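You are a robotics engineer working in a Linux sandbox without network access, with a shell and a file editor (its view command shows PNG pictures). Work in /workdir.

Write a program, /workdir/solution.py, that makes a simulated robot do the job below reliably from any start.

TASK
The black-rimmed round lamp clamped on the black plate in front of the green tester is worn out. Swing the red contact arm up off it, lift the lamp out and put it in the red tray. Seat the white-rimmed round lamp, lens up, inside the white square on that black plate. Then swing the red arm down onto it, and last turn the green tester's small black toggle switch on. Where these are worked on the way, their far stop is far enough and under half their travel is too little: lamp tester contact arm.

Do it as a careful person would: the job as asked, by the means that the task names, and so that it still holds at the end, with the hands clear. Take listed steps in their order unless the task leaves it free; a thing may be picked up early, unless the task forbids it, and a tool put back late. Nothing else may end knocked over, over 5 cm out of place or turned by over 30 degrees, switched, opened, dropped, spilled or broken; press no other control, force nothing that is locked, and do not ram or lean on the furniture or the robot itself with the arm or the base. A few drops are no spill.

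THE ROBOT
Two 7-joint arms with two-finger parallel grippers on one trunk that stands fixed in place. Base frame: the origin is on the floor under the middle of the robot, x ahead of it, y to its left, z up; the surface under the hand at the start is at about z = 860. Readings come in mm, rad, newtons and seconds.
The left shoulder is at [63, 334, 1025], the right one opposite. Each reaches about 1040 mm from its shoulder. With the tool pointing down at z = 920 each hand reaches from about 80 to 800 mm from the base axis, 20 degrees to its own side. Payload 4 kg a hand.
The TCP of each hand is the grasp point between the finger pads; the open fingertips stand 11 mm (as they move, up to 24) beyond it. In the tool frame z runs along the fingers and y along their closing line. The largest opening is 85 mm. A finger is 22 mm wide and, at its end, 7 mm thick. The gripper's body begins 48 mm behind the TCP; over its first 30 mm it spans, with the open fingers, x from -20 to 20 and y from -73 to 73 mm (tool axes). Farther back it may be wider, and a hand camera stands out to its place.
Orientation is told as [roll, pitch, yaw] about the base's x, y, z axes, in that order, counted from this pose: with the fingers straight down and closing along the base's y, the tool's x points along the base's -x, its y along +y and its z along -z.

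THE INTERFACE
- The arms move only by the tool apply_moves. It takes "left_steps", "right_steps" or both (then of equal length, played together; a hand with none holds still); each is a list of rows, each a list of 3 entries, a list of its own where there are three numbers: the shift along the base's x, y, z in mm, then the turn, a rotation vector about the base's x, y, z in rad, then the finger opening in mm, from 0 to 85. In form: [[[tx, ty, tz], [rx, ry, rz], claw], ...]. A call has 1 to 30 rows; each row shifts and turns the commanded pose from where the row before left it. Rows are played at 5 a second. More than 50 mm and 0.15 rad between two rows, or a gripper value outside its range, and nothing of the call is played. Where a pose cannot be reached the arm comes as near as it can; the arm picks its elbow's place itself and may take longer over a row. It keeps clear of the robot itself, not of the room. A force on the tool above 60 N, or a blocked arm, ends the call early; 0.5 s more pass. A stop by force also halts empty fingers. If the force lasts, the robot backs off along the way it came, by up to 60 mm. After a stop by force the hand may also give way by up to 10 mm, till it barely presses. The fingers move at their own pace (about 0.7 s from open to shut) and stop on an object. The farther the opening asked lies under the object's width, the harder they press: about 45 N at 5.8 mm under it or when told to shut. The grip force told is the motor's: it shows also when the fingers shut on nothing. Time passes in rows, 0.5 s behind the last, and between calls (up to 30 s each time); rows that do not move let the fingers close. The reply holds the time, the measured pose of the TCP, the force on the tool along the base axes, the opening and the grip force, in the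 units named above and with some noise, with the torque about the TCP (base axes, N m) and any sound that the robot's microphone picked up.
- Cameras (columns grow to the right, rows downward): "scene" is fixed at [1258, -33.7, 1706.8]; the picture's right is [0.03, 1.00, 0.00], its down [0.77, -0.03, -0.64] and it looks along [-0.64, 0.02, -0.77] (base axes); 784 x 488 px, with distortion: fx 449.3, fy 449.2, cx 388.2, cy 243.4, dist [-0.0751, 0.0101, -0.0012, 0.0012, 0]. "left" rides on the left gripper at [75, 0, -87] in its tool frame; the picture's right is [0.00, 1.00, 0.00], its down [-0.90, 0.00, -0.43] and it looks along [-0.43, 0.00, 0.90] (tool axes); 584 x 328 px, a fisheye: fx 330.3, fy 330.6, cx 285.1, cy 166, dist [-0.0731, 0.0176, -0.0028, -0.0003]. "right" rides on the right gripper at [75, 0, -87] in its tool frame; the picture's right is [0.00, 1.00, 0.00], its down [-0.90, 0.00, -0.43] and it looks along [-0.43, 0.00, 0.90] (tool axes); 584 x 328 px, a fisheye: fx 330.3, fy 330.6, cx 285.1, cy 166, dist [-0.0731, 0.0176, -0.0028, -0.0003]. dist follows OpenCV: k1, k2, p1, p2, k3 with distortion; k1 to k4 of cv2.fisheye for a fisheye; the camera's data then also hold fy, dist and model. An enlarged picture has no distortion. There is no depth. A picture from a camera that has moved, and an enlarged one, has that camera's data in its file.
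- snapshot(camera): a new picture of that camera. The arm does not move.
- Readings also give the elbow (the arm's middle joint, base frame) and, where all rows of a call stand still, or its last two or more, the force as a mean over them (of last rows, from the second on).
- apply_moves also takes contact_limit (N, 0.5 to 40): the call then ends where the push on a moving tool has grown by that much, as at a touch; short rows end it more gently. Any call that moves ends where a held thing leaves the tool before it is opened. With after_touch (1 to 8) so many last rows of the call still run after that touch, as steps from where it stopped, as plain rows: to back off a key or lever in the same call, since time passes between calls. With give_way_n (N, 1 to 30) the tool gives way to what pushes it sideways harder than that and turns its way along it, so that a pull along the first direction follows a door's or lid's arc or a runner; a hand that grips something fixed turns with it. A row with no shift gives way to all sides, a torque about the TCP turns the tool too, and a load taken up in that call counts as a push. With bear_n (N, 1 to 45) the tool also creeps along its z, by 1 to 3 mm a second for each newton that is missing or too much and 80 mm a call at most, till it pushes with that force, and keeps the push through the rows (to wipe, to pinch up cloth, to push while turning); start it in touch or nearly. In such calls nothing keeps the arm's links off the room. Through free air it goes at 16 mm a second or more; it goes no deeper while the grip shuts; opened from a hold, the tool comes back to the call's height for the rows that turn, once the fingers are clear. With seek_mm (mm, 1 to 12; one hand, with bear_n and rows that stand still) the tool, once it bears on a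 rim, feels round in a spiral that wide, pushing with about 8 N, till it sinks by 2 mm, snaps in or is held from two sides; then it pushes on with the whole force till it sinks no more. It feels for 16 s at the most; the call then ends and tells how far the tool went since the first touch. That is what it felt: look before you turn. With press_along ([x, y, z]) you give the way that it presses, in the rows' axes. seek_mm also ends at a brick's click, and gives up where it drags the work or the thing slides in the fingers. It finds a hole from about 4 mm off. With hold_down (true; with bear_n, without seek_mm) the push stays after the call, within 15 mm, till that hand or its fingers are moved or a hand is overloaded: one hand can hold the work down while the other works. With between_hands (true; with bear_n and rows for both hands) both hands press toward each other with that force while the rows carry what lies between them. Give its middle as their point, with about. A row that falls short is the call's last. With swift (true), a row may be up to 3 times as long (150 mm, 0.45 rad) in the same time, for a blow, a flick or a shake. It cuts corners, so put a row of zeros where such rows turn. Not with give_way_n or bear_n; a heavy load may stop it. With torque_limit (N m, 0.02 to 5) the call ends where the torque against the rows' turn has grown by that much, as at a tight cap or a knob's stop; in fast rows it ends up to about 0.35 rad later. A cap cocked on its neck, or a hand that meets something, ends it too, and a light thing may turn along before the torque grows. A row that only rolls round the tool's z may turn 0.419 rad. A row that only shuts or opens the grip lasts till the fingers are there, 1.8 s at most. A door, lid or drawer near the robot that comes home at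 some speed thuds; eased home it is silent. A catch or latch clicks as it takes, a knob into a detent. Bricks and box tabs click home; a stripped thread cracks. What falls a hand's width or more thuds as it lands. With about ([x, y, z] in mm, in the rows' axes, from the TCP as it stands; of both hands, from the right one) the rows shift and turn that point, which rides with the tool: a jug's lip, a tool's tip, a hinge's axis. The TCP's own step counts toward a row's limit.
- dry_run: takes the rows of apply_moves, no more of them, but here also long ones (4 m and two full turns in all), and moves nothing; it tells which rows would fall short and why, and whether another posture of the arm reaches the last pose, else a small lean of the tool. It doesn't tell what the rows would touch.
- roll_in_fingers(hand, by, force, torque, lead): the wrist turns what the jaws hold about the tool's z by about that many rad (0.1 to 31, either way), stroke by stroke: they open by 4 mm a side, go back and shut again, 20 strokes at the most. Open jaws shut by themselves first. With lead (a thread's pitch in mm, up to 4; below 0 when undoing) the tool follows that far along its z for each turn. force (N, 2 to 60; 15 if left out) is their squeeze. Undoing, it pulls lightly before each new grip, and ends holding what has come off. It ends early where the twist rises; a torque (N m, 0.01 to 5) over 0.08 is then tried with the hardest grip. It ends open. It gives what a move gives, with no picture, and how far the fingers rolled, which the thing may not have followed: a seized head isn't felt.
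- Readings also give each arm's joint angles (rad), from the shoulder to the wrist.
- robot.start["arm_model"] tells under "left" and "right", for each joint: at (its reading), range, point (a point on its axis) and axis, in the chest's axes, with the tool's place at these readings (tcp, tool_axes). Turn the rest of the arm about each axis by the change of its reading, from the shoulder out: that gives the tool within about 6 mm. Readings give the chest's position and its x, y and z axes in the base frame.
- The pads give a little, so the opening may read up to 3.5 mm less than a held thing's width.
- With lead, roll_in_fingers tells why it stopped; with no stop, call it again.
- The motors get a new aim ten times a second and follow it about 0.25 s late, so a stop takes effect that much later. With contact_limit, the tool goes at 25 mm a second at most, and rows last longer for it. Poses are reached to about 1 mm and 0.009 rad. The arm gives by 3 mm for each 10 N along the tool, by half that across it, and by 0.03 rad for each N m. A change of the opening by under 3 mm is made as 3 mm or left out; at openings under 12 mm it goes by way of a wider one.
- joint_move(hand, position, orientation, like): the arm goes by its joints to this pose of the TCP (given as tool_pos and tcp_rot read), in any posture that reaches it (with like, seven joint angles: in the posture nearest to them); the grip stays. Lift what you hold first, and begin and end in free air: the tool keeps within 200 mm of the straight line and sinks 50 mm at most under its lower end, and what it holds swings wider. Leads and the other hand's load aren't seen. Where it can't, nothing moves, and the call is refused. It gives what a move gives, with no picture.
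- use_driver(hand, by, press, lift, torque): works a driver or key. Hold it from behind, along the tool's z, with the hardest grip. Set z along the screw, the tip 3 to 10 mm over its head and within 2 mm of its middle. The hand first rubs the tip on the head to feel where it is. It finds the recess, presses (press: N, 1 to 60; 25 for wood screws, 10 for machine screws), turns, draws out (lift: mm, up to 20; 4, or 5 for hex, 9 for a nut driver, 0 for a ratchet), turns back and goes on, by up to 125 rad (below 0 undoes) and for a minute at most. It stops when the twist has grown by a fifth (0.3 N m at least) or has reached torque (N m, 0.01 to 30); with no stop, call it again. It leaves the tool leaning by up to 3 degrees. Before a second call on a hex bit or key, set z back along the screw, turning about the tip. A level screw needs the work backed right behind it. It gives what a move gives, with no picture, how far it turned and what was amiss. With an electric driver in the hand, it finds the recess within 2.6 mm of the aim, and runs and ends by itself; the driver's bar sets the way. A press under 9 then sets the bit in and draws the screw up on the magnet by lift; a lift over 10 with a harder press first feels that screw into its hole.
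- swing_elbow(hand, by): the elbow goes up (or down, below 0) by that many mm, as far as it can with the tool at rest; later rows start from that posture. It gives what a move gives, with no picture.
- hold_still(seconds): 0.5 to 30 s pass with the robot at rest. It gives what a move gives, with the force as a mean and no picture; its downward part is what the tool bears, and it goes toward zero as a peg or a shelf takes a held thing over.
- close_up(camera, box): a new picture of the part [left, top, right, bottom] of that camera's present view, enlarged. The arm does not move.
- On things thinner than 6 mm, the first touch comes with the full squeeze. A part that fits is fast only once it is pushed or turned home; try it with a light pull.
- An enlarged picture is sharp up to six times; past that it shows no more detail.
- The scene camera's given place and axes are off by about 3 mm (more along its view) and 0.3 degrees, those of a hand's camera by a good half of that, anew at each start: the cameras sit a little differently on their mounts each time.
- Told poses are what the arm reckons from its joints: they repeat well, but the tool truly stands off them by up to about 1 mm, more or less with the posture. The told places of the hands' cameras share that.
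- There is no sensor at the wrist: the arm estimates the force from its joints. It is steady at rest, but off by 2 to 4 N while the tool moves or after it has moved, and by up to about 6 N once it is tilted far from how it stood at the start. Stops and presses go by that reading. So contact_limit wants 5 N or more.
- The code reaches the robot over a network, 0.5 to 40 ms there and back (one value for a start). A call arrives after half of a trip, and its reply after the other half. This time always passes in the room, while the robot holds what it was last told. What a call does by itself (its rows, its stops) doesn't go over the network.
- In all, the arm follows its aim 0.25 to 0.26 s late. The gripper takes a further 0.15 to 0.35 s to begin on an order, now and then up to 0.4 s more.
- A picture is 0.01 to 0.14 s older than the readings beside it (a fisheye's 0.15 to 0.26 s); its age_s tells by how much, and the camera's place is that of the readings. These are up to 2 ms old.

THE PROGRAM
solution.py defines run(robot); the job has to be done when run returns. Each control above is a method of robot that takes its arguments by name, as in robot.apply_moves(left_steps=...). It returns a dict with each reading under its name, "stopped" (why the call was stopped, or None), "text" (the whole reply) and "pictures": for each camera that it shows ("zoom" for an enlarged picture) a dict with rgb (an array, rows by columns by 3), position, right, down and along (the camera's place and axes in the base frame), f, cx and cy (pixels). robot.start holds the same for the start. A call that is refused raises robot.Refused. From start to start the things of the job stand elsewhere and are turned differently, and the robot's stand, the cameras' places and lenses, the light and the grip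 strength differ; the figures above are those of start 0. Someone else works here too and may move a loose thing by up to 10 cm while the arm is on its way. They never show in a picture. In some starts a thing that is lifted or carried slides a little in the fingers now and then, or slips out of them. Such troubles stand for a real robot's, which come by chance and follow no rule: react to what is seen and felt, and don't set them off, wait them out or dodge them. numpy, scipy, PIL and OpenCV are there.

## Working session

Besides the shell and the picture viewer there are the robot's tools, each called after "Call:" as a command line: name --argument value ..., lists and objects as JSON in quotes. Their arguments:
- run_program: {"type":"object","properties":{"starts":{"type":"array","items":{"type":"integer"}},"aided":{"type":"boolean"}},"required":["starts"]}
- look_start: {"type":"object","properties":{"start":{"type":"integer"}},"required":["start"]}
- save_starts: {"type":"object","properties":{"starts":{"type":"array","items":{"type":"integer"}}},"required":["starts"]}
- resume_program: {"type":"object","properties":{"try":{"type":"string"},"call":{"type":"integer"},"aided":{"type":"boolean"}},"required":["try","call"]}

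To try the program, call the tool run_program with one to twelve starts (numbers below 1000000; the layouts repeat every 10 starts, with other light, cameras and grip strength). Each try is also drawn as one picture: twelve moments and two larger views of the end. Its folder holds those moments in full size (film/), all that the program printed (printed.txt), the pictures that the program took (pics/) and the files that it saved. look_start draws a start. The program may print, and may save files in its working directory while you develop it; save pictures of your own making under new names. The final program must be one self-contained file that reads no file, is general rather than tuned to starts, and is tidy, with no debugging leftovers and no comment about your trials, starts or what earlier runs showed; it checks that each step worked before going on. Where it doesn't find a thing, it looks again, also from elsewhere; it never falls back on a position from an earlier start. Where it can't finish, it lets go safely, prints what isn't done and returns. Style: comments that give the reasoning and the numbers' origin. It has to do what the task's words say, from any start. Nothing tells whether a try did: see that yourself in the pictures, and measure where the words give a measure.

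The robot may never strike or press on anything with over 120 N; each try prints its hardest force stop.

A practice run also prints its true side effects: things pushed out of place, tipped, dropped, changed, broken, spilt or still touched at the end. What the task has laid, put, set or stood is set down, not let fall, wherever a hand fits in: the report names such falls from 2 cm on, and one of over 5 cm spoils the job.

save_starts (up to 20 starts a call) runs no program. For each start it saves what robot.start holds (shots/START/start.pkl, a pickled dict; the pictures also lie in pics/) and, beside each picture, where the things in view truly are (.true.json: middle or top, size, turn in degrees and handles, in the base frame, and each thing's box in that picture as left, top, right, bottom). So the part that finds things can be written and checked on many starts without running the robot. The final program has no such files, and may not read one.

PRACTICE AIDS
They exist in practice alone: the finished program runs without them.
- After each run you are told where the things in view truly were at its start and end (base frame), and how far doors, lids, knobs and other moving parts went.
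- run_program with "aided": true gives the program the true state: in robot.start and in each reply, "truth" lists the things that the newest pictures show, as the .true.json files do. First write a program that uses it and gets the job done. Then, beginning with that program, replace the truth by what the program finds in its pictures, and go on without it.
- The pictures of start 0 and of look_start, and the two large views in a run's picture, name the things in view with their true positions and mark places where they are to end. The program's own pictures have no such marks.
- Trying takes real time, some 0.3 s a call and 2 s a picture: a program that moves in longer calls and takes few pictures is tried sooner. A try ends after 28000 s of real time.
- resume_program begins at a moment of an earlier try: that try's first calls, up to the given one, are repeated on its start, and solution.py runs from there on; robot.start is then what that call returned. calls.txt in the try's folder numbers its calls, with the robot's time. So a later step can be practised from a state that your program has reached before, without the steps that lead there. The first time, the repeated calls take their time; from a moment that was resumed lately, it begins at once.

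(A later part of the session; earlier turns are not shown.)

```bash
cd /workdir; cat w/mk.sh; cat w/mkdrop.sh; cat w/drop.py; cat w/p1.py
```

```text
cd /workdir/w; cat p1.py p2.py p3.py $1 > ../solution.py; python3 -m py_compile ../solution.py
cd /workdir; python3 - "$1" <<'P' > w/tmp.py
import pickle,sys
print(open('w/dbg.py').read()); print('_POS =',{s:[float(v) for v in pickle.load(open(f'shots/{s}/start.pkl','rb'))['left_tool_pos'][:2]] for s in range(20)}); print('_CASES =',sys.argv[1]); print(open('w/drop.py').read())
P
sh w/mk.sh tmp.py
# ---- development only: provoked slips
_KEY = {372: 0}
def _start_no(robot):
    x = robot.start['left_tool_pos'][0]; y = robot.start['left_tool_pos'][1]
    return min(_POS, key=lambda s: np.hypot(_POS[s][0]-x, _POS[s][1]-y))
_pick = Job.pick
def _dpick(self, lamp, *a):
    _pick(self, lamp, *a)
    case = _CASES.get(_start_no(self.robot))
    if case is None or getattr(self, 'dropped', False) or case[0] != ('worn' if lamp.worn else 'new'): return
    self.dropped = True; hand = self.lamp_hand
    if case[1] == 'tray':
        t = [t for t in self.robot.snapshot(camera='scene')['truth'] if t['name'] == 'reject tray'][0]
        tray = Frame(*t['centre'][:2], 860, deg(t['yaw']))
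        _, heading, lean, _ = self.tray_pose(tray)
        way = tray.axes.T @ (self.nest.to_base(BESIDE_NEST) - tray.origin)
        k = int(np.argmax(abs(way[:2]) / TRAY_OUTER)); p = way * [1, 1, 0] / abs(way[k]) * (TRAY_OUTER[k] + case[2])
        place = tray.to_base(p)
    else:
        heading = self.toward_tester(); place = self.nest.to_base([0, case[2], 0])
        hand.settle(np.r_[self.nest.to_base(BESIDE_NEST)[:2], self.carry_z()], tool_axes(heading, LEAN), 20)
    hand.settle(np.r_[(place - TIP_AHEAD * level(heading))[:2], self.carry_z()], tool_axes(heading, LEAN), 20)
    _log('DROP at', place)
    hand.rest(75.); hand.rest(); hand.rest(50.)
    raise Setback('no slip')
Job.pick = _dpick
"""Swaps the worn lamp on the green tester's plate for the new one and switches the tester on.

The scene camera tells roughly where things are; the hand cameras then fit each thing's outline.
The hand on the tester's side works the contact arm and the toggle. The other hand moves the lamps,
leaning 40 degrees: so it passes beside the raised arm and reaches a tray that is too far away for
an upright tool. Lengths are mm, angles rad, forces N.
"""
from collections import namedtuple

import cv2
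import numpy as np
from scipy.linalg import eigvalsh
from scipy.optimize import least_squares
from scipy.spatial.transform import Rotation

deg = np.radians
UP = np.array([0.0, 0.0, 1.0])

BENCH_Z = 860.0                           # about, as the task tells; measured once the plate is found
TRAVEL_Z = BENCH_Z + 170                  # the tester and the raised arm are 130 high, fingertips 24
SEARCH_AREA = (200, -650, 1200, 650)      # x and y limits of what the hands can reach

# The sizes of the things, measured in pictures and by touch. The plate's frame has its origin on
# the plate in the middle of the white square, x from the hinge toward it and y away from the tester.
PLATE = (-130.0, -55.0, 70.0, 55.0)
PLATE_HEIGHT = 18.0
SQUARE_INNER, SQUARE_OUTER, SQUARE_HEIGHT = 36.0, 42.0, 6.0     # half widths; it is a raised fence
HINGE = np.array([-90.0, 0.0, 32.0])
BAR = ((-7.0, 78.0), (-7.5, 7.5), (-5.0, 7.0))                  # along, across, thick; from the hinge
ARM_DOWN, ARM_UP = deg(2), deg(90)                              # its stops, above the level
TOGGLE_END = np.array([50.0, -62.0, 37.0])                      # its lower edge when off
TOGGLE_TRAVEL = 24.0                                            # of that edge, upward
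DISPLAY = (-42.0, 12.0), -90.0, (51.0, 59.0)                    # x, y, z of its line of text
LAMP_RADIUS, LENS_RADIUS, LAMP_HEIGHT = 32.3, 25.1, 11.0
LAMP_SHOULDER = 4.5                                             # above this the rim draws in
TRAY_OUTER, TRAY_INNER = np.array([73.0, 53.0]), np.array([66.0, 46.0])     # half sizes at the rim
TRAY_HEIGHT, TRAY_FLOOR = 30.0, 4.0
TRAY_PROFILE = (7.0, 0.0), (0.0, 26.0), (0.0, TRAY_HEIGHT)      # inset and height: foot and rim

Lamp = namedtuple("Lamp", "name worn")
WORN, NEW = Lamp("black-rimmed lamp", True), Lamp("white-rimmed lamp", False)


class Unfinished(Exception):
    """The job cannot go on."""


class Setback(Exception):
    """A step went wrong and may be tried again."""


# ---------------------------------------------------------------------------------------- geometry

def wrap(angle):
    return (angle + np.pi) % (2 * np.pi) - np.pi


def level(heading):
    """The level unit vector of a heading."""
    return np.array([np.cos(heading), np.sin(heading), 0.0])


def tool_axes(heading, lean=0.0):
    """Tool axes (columns): the camera stands out toward `heading` and the fingers lean that way.

    So the camera is on the upper side and the fingers close level, across the heading.
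    """
    x = np.cos(lean) * level(heading) + np.sin(lean) * UP
    z = np.sin(lean) * level(heading) - np.cos(lean) * UP
    return np.column_stack([x, np.cross(z, x), z])


class Frame:
    """The place and heading of a thing that stands level."""

    def __init__(self, x, y, z, yaw):
        self.origin, self.yaw = np.array([x, y, z], float), yaw
        self.axes = np.column_stack([level(yaw), level(yaw + np.pi / 2), UP])

    def to_base(self, points):
        return self.origin + np.asarray(points, float) @ self.axes.T

    def from_base(self, points):
        return (np.asarray(points, float) - self.origin) @ self.axes


def edge(start, end, count):
    """Points along a straight edge, and its direction at each."""
    start, end = np.array(start, float), np.array(end, float)
    way = (end - start) / np.linalg.norm(end - start)
    return np.linspace(start, end, count), np.tile(way, (count, 1))


def join(edges):
    return np.vstack([e[0] for e in edges]), np.vstack([e[1] for e in edges])


def rectangle(half_x, half_y, corner, count):
    """The four sides, short of the corners, running clockwise as seen from above."""
    x, y = half_x - corner, half_y - corner
    return join([edge((half_x, y, 0), (half_x, -y, 0), count),
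                 edge((x, -half_y, 0), (-x, -half_y, 0), count),
                 edge((-half_x, -y, 0), (-half_x, y, 0), count),
                 edge((-x, half_y, 0), (x, half_y, 0), count)])


def circle(radius, count=72):
    """A circle, running clockwise as seen from above."""
    out = np.array([level(a) for a in np.arange(count) * 2 * np.pi / count])
    return radius * out, np.cross(out, UP)


def silhouette(outline, eye, profile):
    """Moves each point of a wall's outline to where the wall is seen against its background.

    That is the corner (inset, height) of its profile that seems to lie farthest out.
    """
    points, ways = outline
    outward = np.cross(UP, ways)
    slope = np.sum((eye - points) * outward, axis=1, keepdims=True) / eye[2]
    inset, height = np.array(profile)[np.argmin(np.hstack([i + slope * h for i, h in profile]), axis=1)].T
    return points - inset[:, None] * outward + np.outer(height, UP), ways


# ------------------------------------------------------------------------------------------ vision

class View:
    """One picture with its camera, and the colour measures that tell the things apart."""

    def __init__(self, picture, shift=0.0):
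        self.camera = picture
        self.eye = np.array(picture["position"], float) + shift
        self.axes = np.column_stack([picture[k] for k in ("right", "down", "along")])
        self.rgb = picture["rgb"].astype(np.float32)
        r, g, b = np.moveaxis(self.rgb, 2, 0)
        self.bright = self.rgb.max(axis=2)
        self.pale = self.rgb.min(axis=2)                  # white, but not the yellowish wood
        self.white = 2 * self.pale - self.bright          # the same, more so for white in shade
        # Red exceeds green by 80 or more on the tray and the arm, in shade as in glare. On the
        # yellowish wood, green exceeds blue by as much as red exceeds green, so that cancels.
        self.red = 255 * np.clip((r - g - np.maximum(g - b, 0) - 15) / 70, 0, 1)

    def project(self, points):
        """Pixels of base points, by OpenCV's lens models; far outside for those out of view."""
        local = (np.asarray(points, float) - self.eye) @ self.axes
        depth = np.maximum(local[..., 2], 1e-3)
        x, y = local[..., 0] / depth, local[..., 1] / depth
        r2, k = x * x + y * y, self.camera["dist"]
        if self.camera.get("model") == "fisheye":
            r = np.sqrt(r2) + 1e-9
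            t = np.arctan(r)
            scale = t / r * np.polyval([k[3], k[2], k[1], k[0], 1], t * t)
            x, y = x * scale, y * scale
        else:
            q = np.minimum(r2, 2.0)       # beyond the picture's corner the polynomial folds back
            scale = np.polyval([k[4], k[1], k[0], 1], q)
            x, y = (x * scale + 2 * k[2] * x * y + k[3] * (q + 2 * x * x),
                    y * scale + 2 * k[3] * x * y + k[2] * (q + 2 * y * y))
        pixels = np.stack([self.camera["cx"] + self.camera["f"] * x,
                           self.camera["cy"] + self.camera["fy"] * y], axis=-1)
        return np.where(local[..., 2:] > 1, np.clip(pixels, -1e4, 1e4), -1e4)

    @staticmethod
    def sample(image, pixels, outside=0.0):
        u, v = np.moveaxis(pixels.astype(np.float32), -1, 0)
        return cv2.remap(image, u, v, cv2.INTER_LINEAR, borderValue=float(outside))

    def match(self, image, z, area, pattern, size, yaws=(0.0,), count=3):
        """The best places (x, y, yaw) of a pattern in the image as seen from above on the plane z.

        pattern(x, y) gives the expected shade, or NaN where it doesn't matter, within +-size.
        Normalised correlation makes the score independent of light and colour cast.
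        """
        cell = 2.0
        x, y = np.meshgrid(np.arange(area[0], area[2], cell), np.arange(area[1], area[3], cell))
        pixels = self.project(np.stack([x, y, np.full_like(x, z)], axis=-1))
        top = self.sample(image, pixels, np.median(image))
        px, py = np.meshgrid(*[np.arange(-size, size + 1, cell)] * 2)
        best, best_yaw = np.full(top.shape, -1.0), np.zeros(top.shape)
        for yaw in yaws:
            c, s = np.cos(yaw), np.sin(yaw)
            shade = pattern(c * px + s * py, c * py - s * px)
            weight = (np.isfinite(shade) / np.isfinite(shade).sum()).astype(np.float32)
            kernel = np.nan_to_num((shade - np.nanmean(shade)) / np.nanstd(shade)) * weight
            variance = cv2.filter2D(top * top, -1, weight) - cv2.filter2D(top, -1, weight) ** 2
            # 15 grey levels of added spread keep faint grain from scoring.
            score = cv2.filter2D(top, -1, kernel.astype(np.float32)) / np.sqrt(abs(variance) + 15 ** 2)
            best_yaw[score > best] = yaw
            best = np.maximum(best, score)
        places = []
        for _ in range(count):
            at = np.unravel_index(best.argmax(), best.shape)
            if best[at] < 0.35:
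                break
            places.append((x[at], y[at], best_yaw[at]))
            best[np.hypot(x - x[at], y - y[at]) < 30] = -1
        return places

    def fit(self, image, outline, start, spread, reach):
        """Moves an outline onto the image's edges, looking up to `reach` pixels to each side.

        outline(values) gives points and directions, with the lighter side to the right of them in
        the picture. `spread` is how well the start values are known. Returns the values and the
        share of the outline that lies within a pixel or so of an edge. The share is taken in the
        worst direction: two parallel sides alone fit however far they have slid along.
        """
        image = cv2.GaussianBlur(image, (0, 0), 0.8)
        # One more unknown: blur and glare shift all edges alike, by a few tenths of a pixel.
        start, spread = np.r_[start, 0.0], np.r_[spread, 0.3]
        values = start
        for span in (reach, reach / 2, min(reach / 2, 3), 2):
            points, ways = outline(values[:-1])
            pixels = self.project(points)
            along = self.project(points + 0.5 * ways) - pixels
            along /= np.linalg.norm(along, axis=1, keepdims=True) + 1e-9
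            darker = np.column_stack([along[:, 1], -along[:, 0]])
            steps = np.arange(-span - 1, span + 1.1, 0.25)
            lines = pixels[:, None] + steps[None, :, None] * darker[:, None]
            profile = sum(self.sample(image, lines + k * along[:, None], np.nan) for k in (-1, 0, 1)) / 3
            fall = np.nan_to_num(profile[:, :-8] - profile[:, 8:])      # over two pixels
            at = fall.argmax(axis=1)
            found = (fall.max(axis=1) > 12) & (at > 0) & (at < fall.shape[1] - 1)
            edges = pixels + steps[4:-4][at, None] * darker

            def misses(v):
                return np.sum((self.project(outline(v[:-1])[0]) - edges) * darker, axis=1)[found] + v[-1]

            def costs(v):       # Cauchy's loss, so that foreign edges hardly pull
                miss, scale = misses(v), span / 4
                return np.r_[scale * np.sign(miss) * np.sqrt(np.log1p((miss / scale) ** 2)), (v - start) / spread]

            values = least_squares(costs, values, x_scale=spread).x
        on_edge = darker[found][abs(misses(values)) < 1.2]
        return values[:-1], eigvalsh(on_edge.T @ on_edge, darker.T @ darker + 1e-6 * np.eye(2))[0]

    def pixels_across(self, length, place):
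        """How many pixels a length covers at that place; no fewer than a blurred edge is wide."""
        return max(3.0, length * self.camera["f"] / np.linalg.norm(place - self.eye))


def around(place, radius):
    return place[0] - radius, place[1] - radius, place[0] + radius, place[1] + radius


def camera_error(view, tcp, axes):
    """By how much a hand camera stands off its told place (tool axes), and how well that fits.

    The wide open pads are 85 mm apart and end 11 mm beyond the TCP; wherever they seem to be
    instead is the camera's error. With their rounded corners they look 19.4 mm wide, not 22.
    """
    edges = []
    for side in (1, -1):
        for start, end, count in (((-9.7, 42.5, 6), (-9.7, 42.5, -18), 12),
                                  ((6, 42.5, 10.7), (-6, 42.5, 10.7), 10),
                                  ((9.7, 48, 10.7), (9.7, 44, 10.7), 6)):
            points, ways = edge(start, end, count)
            edges.append((points * [1, side, 1], ways * [side, 1, side]))
    points, ways = join(edges)
    seen, share = view.fit(view.bright, lambda v: (tcp + (points + v) @ axes.T, ways @ axes.T),
                           [0, 0, 0], [3, 3, 3], 14)
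    return -seen, share


def white_squares(view, z, area, yaws):
    """The frames of white squares on black, each fitted by both edges of the fence's top."""
    inner = rectangle(SQUARE_INNER, SQUARE_INNER, 3, 12)
    points, ways = join([rectangle(SQUARE_OUTER, SQUARE_OUTER, 3, 12), (inner[0], -inner[1])])

    def pattern(x, y):
        ring = np.maximum(abs(x), abs(y))
        ignored = (ring > PLATE[3]) | (np.hypot(x, y) < LAMP_RADIUS)
        return np.where(ignored, np.nan, 1.0 * ((ring > SQUARE_INNER) & (ring <= SQUARE_OUTER)))

    def outline(v):
        frame = Frame(*v)
        return frame.to_base(points + SQUARE_HEIGHT * UP), ways @ frame.axes.T

    for x, y, yaw in view.match(view.pale, z + SQUARE_HEIGHT, area, pattern, 80, yaws):
        values, share = view.fit(view.bright, outline, [x, y, z, yaw], [10, 10, 4, 0.1],
                                 view.pixels_across(5, np.array([x, y, z])))
        if share > 0.45:
            yield Frame(*values)


def find_plate(view):
    """Looks for the white square anywhere; the red arm then tells which way the plate is turned."""
    for square in white_squares(view, BENCH_Z + PLATE_HEIGHT, SEARCH_AREA, deg(np.arange(0, 90, 5))):
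        for quarter in range(4):
            plate = Frame(*square.origin, wrap(square.yaw + quarter * np.pi / 2))
            if arm_angle(view, plate, deg(6)) is not None:
                return plate
    return None


def refind_plate(view, plate):
    """The plate's frame in this picture, within 60 mm of where it was seen before, or None."""
    return next(white_squares(view, plate.origin[2], around(plate.origin, 120), [plate.yaw]), None)


def arm_angle(view, plate, step=deg(1)):
    """The angle at which the red bar's outline covers the picture's red best, or None."""
    corners = np.array([(a, b, c) for a in BAR[0] for b in BAR[1] for c in BAR[2]])
    red, overlap = view.red / 255, {}
    for angle in np.arange(deg(-4), deg(97), step):
        turned = Rotation.from_rotvec([0, -angle, 0]).apply(corners)
        hull = cv2.convexHull(view.project(plate.to_base(HINGE + turned)).astype(np.float32))
        mask = np.zeros(red.shape, np.uint8)
        cv2.fillConvexPoly(mask, np.round(hull * 16).astype(np.int32), 255, cv2.LINE_AA, 4)
        overlap[angle] = mask / 255
    swept = cv2.dilate(sum(overlap.values()), np.ones((9, 9))) > 0
    scores = {a: np.minimum(m, red)[swept].sum() / (np.maximum(m, red)[swept].sum() + 1)
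              for a, m in overlap.items()}
    angle = max(scores, key=scores.get)
    return angle if scores[angle] > 0.45 else None


def display_shows_text(view, plate):
    """Whether the tester is on: its display is blank when off and shows dark figures when on."""
    x, z = np.meshgrid(np.linspace(*DISPLAY[0], 60), np.linspace(*DISPLAY[2], 9))
    spots = plate.to_base(np.stack([x, np.full_like(x, DISPLAY[1]), z], axis=-1))
    dark, light = np.percentile(view.sample(view.bright, view.project(spots)), [10, 90])
    return dark < 0.75 * light


def fit_lamp(view, lamp, guess, reach=5.0, may_lean=True):
    """The middle of a lamp's underside, or None if it isn't near the guess.

    The worn lamp shows best by its lens in the black rim, the new one by its whole outline.
    Their known diameter gives the height. A lamp that has slipped may lean on an edge.
    """
    if lamp.worn:
        image, (points, ways) = view.pale, circle(LENS_RADIUS)
        points = points + LAMP_HEIGHT * UP
    else:
        image = view.white
        points, ways = silhouette(circle(LAMP_RADIUS), view.eye - guess, [(0, 1), (0, LAMP_SHOULDER)])
    middle = points.mean(axis=0)

    def outline(v):
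        tilt = Rotation.from_rotvec([v[3], v[4], 0])
        return v[:3] + middle + tilt.apply(points - middle), tilt.apply(ways)

    values, share = view.fit(image, outline, [*guess, 0, 0], [10, 10, 5, 1e-4, 1e-4], view.pixels_across(reach, guess))
    if may_lean and share < 0.7:
        # A leaning outline matches more things by chance, so it has to match clearly better.
        starts = ([*guess, *0.45 * level(heading)[:2]] for heading in deg([0, 90, 180, 270]))
        leaning = max((view.fit(image, outline, start, [10, 10, 10, 0.3, 0.3], view.pixels_across(12, guess))
                       for start in starts), key=lambda fit: fit[1])
        if leaning[1] > max(0.7, share + 0.2):
            values, share = leaning
    foot, tilt = values[:3], Rotation.from_rotvec([*values[3:], 0])
    lens, rim = (np.median(view.sample(view.pale, view.project(foot + 10 * UP + tilt.apply(circle(r)[0]))[None]))
                 for r in (12, 28.5))
    right_rim = (rim < 0.6 * lens) == lamp.worn
    right_size = abs(foot[2] - guess[2]) < 25       # a disc of another size fits at another height
    return foot if share > 0.45 and right_rim and right_size and lens > np.median(view.pale) else None


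def find_lamp(view, lamp, z, area=SEARCH_AREA, ruled_out=()):
    """Looks for a white disc, of the lens's size in a black rim or of the whole lamp's size."""
    inside, outside = (LENS_RADIUS, LAMP_RADIUS) if lamp.worn else (LAMP_RADIUS, 48)

    def pattern(x, y):
        return np.where(np.hypot(x, y) > outside, np.nan, 1.0 * (np.hypot(x, y) < inside))

    image = view.pale if lamp.worn else view.white
    for x, y, _ in view.match(image, z + LAMP_SHOULDER, area, pattern, 48, count=5):
        foot = fit_lamp(view, lamp, np.array([x, y, z]))
        if foot is not None and all(np.linalg.norm(foot - place) > 25 for place in ruled_out):
            return foot
    return None


def fit_tray(view, guess):
    """The red tray's frame (origin on the bench), or None if it isn't within 20 mm of the guess."""
    points, ways = silhouette(rectangle(*TRAY_OUTER, 16, 20), guess.from_base(view.eye), TRAY_PROFILE)

    def outline(v):
        frame = Frame(*v)
        return frame.to_base(points), ways @ frame.axes.T

    values, share = view.fit(view.red, outline, [*guess.origin, guess.yaw], [15, 15, 4, 0.2],
                             view.pixels_across(20, guess.origin))
    return Frame(*values) if share > 0.25 else None


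def find_tray(view, z, area=SEARCH_AREA):
    """Looks for a red rectangle of the tray's size."""
    def pattern(x, y):
        outside = np.maximum(abs(x) - TRAY_OUTER[0], abs(y) - TRAY_OUTER[1])
        return np.where(outside > 20, np.nan, 1.0 * (outside < 0))

    for x, y, yaw in view.match(view.red, z + TRAY_HEIGHT, area, pattern, 120, deg(np.arange(0, 180, 5))):
        tray = fit_tray(view, Frame(x, y, z, yaw))
        if tray is not None:
            return tray
    return None
```

```bash
cd /workdir; cat w/p2.py; cat w/dbg.py; cat w/sum.py
```

```text
def clutter(view, foot):
    """Level offsets from a lamp to the spots near it that are not bare bench.

    The bench is light and yellowish; the things on it are black, red, green or blue.
    """
    x, y = np.meshgrid(*[np.arange(-110.0, 111.0, 3.0)] * 2)
    offsets = np.stack([x, y, np.zeros_like(x)], axis=-1)
    odd = ((view.bright < 0.45 * np.median(view.bright)) | (view.red > 128)
           | (view.bright > 1.15 * view.rgb[..., 0]))
    top = view.sample(odd.astype(np.uint8), view.project(foot + offsets + LAMP_HEIGHT * UP))
    top = cv2.morphologyEx(top, cv2.MORPH_OPEN, np.ones((3, 3)))        # drops the wood's knots
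    return offsets[(top > 0) & (np.hypot(x, y) > LAMP_RADIUS + 3)]


# ------------------------------------------------------------------------------------------ motion

SHOULDER = np.array([63.0, 334.0, 1025.0])      # the left one
WRIST_BEHIND, WRIST_REACH = 309.0, 720.0        # from the arm's model; stretched out it is 735
CAMERA = np.array([75.0, 0.0, -87.0])           # a hand camera's place and view, in tool axes
CAMERA_VIEW = np.array([-0.43, 0.0, 0.90])
WIDE_OPEN = 85.0
SQUEEZE = 50.0                                  # well under the lamp's 66 mm, for the full grip
TOUCH = 6.0                                     # the force reading wanders by up to 4 N in motion


class Hand:
    """One arm, with its latest readings and the pose that its next rows will start from."""

    def __init__(self, robot, name):
        self.robot, self.name, self.reply = robot, name, robot.start
        self.side = 1 if name == "right" else -1
        self.shoulder = SHOULDER * [1, -self.side, 1]
        self.aim, self.aim_axes = self.position, self.axes
        self.opening = WIDE_OPEN
        self.holds_lamp = False
        self.camera_shift, self.camera_fit = np.zeros(3), 0.55      # a poorer fit isn't trusted

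    @property
    def position(self):
        return np.array(self.reply[self.name + "_tool_pos"], float)

    @property
    def axes(self):
        turn = Rotation.from_euler("xyz", self.reply[self.name + "_tcp_rot"])
        return turn.as_matrix() @ np.diag([-1.0, 1.0, -1.0])

    @property
    def width(self):
        return self.reply[self.name + "_grip_width"]

    def outward(self, place):
        """The heading from the shoulder to a place; there the last joint is in mid-range."""
        return np.arctan2(place[1] - self.shoulder[1], place[0] - self.shoulder[0])

    def reaches(self, position, axes):
        return np.linalg.norm(position - WRIST_BEHIND * axes[:, 2] - self.shoulder) < WRIST_REACH

    def turn_to(self, axes):
        """The angle by which the tool is off these axes."""
        return Rotation.from_matrix(axes @ self.axes.T).magnitude()

    def play(self, rows, **options):
        """Plays rows (shift, turn) at the present opening; True if the call was stopped."""
        steps = [[list(map(float, shift)), list(map(float, turn)), float(self.opening)] for shift, turn in rows]
        self.reply = self.robot.apply_moves(**{self.name + "_steps": steps}, **options)
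        for shift, turn in rows:
            self.aim = self.aim + shift
            self.aim_axes = Rotation.from_rotvec(turn).as_matrix() @ self.aim_axes
        stopped = bool(self.reply["stopped"])
        if stopped or "out of reach" in self.reply["text"]:
            # The next rows start where the tool got to. A load alone tilts it by up to 0.04 rad.
            self.aim = self.position
            if self.turn_to(self.aim_axes) > 0.05:
                self.aim_axes = self.axes
        if self.holds_lamp:
            if stopped:     # empty fingers need a moment to close
                self.reply = self.robot.hold_still(seconds=0.5)
            if self.width < SQUEEZE + 2.5:
                self.holds_lamp = False
                raise Setback("the lamp slipped out of the fingers")
        return stopped

    def follow(self, path, axes=None, step=40.0, touch=None):
        """Goes along a path, turning to `axes` on its first leg. True if a touch ended it."""
        rows, last = [], self.aim
        turn = np.zeros(3) if axes is None else Rotation.from_matrix(axes @ self.aim_axes.T).as_rotvec()
        for point in path:
            count = int(max(np.linalg.norm(point - last) / step, np.linalg.norm(turn) / 0.13)) + 1
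            rows += [((point - last) / count, turn / count)] * count
            last, turn = point, np.zeros(3)
        options = {"contact_limit": touch} if touch else {}
        for first in range(0, len(rows), 30):
            if self.play(rows[first:first + 30], **options):
                if not touch:
                    raise Setback(f"the {self.name} hand was stopped on its way")
                return True
        return False

    def go(self, position, axes=None, step=40.0, touch=None):
        return self.follow([position], axes, step, touch)

    def rest(self, opening=None):
        """Stands still: long enough for the fingers to get there and for a picture to be current."""
        self.opening = self.opening if opening is None else opening
        self.play([(np.zeros(3), np.zeros(3))] * 2)

    def settle(self, position, axes, step=40.0):
        """Goes to a pose in free air and makes sure by the readings that the tool is there."""
        for _ in range(2):
            self.go(position, axes, step)
            self.rest()
            if np.linalg.norm(self.position - position) < 1.0 and self.turn_to(axes) < 0.012:
                return
            self.aim, self.aim_axes = self.position, self.axes
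        if np.linalg.norm(self.position - position) > 4.0 or self.turn_to(axes) > 0.05:
            raise Setback(f"the {self.name} hand does not reach {np.round(position)}")

    def rise(self):
        """Draws back along the fingers, as it came, up to the travel height."""
        missing = TRAVEL_Z - self.aim[2]
        if missing > 2:
            self.go(self.aim + missing * self.aim_axes[:, 2] / self.aim_axes[2, 2])

    def park(self):
        """Waits on its own side, clear of the other arm and of the scene camera's view."""
        self.opening = WIDE_OPEN
        self.rise()
        position = self.shoulder + [400, self.side * 30, 125]
        outward = self.outward(position)
        # Going by the joints also brings the elbow back over the shoulder, far from all stops.
        try:
            self.reply = self.robot.joint_move(
                hand=self.name, position=position.tolist(), orientation=[0.0, 0.0, float(wrap(outward + np.pi))],
                like=[float(self.side * outward), 0.2, 0.0, 1.3, 0.0, 1.6, 0.0])
            self.aim, self.aim_axes = self.position, self.axes
        except self.robot.Refused:
            self.go(position, tool_axes(outward))

    def view(self):
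        """A new picture, its camera corrected by the clearest sight of the open fingers so far."""
        picture = self.robot.snapshot(camera=self.name)["pictures"][self.name]
        if self.width > WIDE_OPEN - 0.5:
            shift, share = camera_error(View(picture), self.position, self.axes)
            if share > self.camera_fit:
                self.camera_shift, self.camera_fit = shift, share
        return View(picture, self.axes @ self.camera_shift)

    def look_at(self, place, axes):
        """Takes a picture from the travel height, with the place in its middle."""
        self.opening = WIDE_OPEN
        self.rise()
        way, tcp_from_camera = axes @ CAMERA_VIEW, -axes @ CAMERA
        distance = (place[2] + tcp_from_camera[2] - TRAVEL_Z) / way[2]
        position = place - distance * way + tcp_from_camera
        for _ in range(12):     # the picture still shows a place that is 120 mm farther out
            if not self.reaches(position, axes):
                position = position - 10 * level(self.outward(position))
        self.settle(position, axes)
        return self.view()


# ---- development only
np.set_printoptions(precision=1, suppress=True, linewidth=220)
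import inspect as _i
_f = open('log.txt', 'w')
_print = print
def _log(*a):
    _print(*a, file=_f, flush=True)
def print(*a):
    _print(*a); _log('##', *a)
class _Spy:
    def __init__(s, robot):
        s.r = robot; s.start = robot.start; s.Refused = robot.Refused; s.n = 0
    def __getattr__(s, name):
        f = getattr(s.r, name)
        def call(**kw):
            who = '>'.join(fr.function for fr in _i.stack()[1:7][::-1] if fr.function not in ('play','follow','run','_run','<module>','<listcomp>'))[-44:]
            r = f(**kw); s.n += 1
            n = 'left' if 'left_steps' in kw else 'right' if 'right_steps' in kw else kw.get('hand')
            if n:
                R = Rotation.from_euler('xyz', r[n+'_tcp_rot']).as_matrix() @ np.diag([-1., 1, -1])
                att = np.degrees([wrap(np.arctan2(R[1,1], R[0,1]) + np.pi/2), np.arctan2(R[2,0], -R[2,2])])
                extra = [l[:230] for l in r['text'].split('\n') if l and not l.startswith(('t:','left_','right_','chest','stopped')) and 'joints allow' not in l]
                _log(s.n, who, n[0], np.array(r[n+'_tool_pos']), att, 'F', np.array(r[n+'_wrist_force']), 'w', r[n+'_grip_width'], r[n+'_grasp_force'], ('STOP '+r['stopped'][11:75]) if r['stopped'] else '', extra or '', r[n+'_joint angles'] if name=='joint_move' else '')
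            else:
                _log(s.n, who, name, kw)
            return r
        return call
_run = run
def run(robot):
    _run(_Spy(robot))
def _wrap(name, fmt):
    f = globals()[name]
    def g(*a, **k):
        r = f(*a, **k); _log('   ', name, fmt(r)); return r
    globals()[name] = g
_fr = lambda r: r and np.r_[r.origin, np.degrees(r.yaw)]
for _n in ('find_plate', 'refind_plate', 'fit_tray'): _wrap(_n, _fr)
_wrap('fit_lamp', lambda r: r)
_wrap('camera_error', lambda r: r)
_wrap('display_shows_text', lambda r: r)
_wrap('arm_angle', lambda r: r and round(np.degrees(r)))
import sys,re,glob,numpy as np
for d in sorted(glob.glob(f'/workdir/runs/{sys.argv[1]}_start*'),key=lambda d:int(d.split('start')[1])):
    L=open(d+'/log.txt').read().split('\n'); o={}; prev=None
    for i,l in enumerate(L):
        m=re.match(r'(\d+) (\S+) ([lr]) \[(.*?)\] \[(.*?)\] F \[(.*?)\] w (\S+) (\S+)(.*)',l)
        if m:
            who=m[2]; p=np.array(m[4].split(),float); F=np.array(m[6].split(),float); f=round(float(np.linalg.norm(F))); st='!' if 'STOP' in m[9] else ''
            if 'reach' in m[9]: o.setdefault('REACH',[]).append(m[1])
            if who.endswith('raise_arm'): o.setdefault('swing',[]).append(f'{f}{st}')
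            if who.endswith('raise_arm>go') and f>6: o.setdefault('home',[]).append(f'{f}{st}')
            if who.endswith('lower_arm'): o.setdefault('down',[]).append(f'{f}{st}')
            if who.endswith('pick>rest'): o.setdefault('grip',[]).append(f'{m[7]}/{round(float(m[8]))}')
            if who.endswith('put_in_tray>go'): o.setdefault('tray',[]).append(f'{p[2]}{st} F{f} w{m[7]}')
            if who.endswith('>seat>go') and p[2]<912: o.setdefault('seat',[]).append(f'{p[2]}{st} F{f} w{m[7]}')
            if who.endswith('switch_on>go'): o.setdefault('sw',[]).append(f'{f}{st}'+('c' if 'click' in m[9] else ''))
        elif 'arm_angle' in l and 'None' not in l: o.setdefault('ang',[]).append(l.split()[-1])
        elif l.startswith('##') and 'done.' not in l: o.setdefault('##',[]).append(l[17:60])
        elif 'fit_lamp None' in l: o.setdefault('none',[]).append('n')
    print(d.split('start')[1],' '.join(f"{k}:{','.join(v)}" for k,v in o.items()))
```

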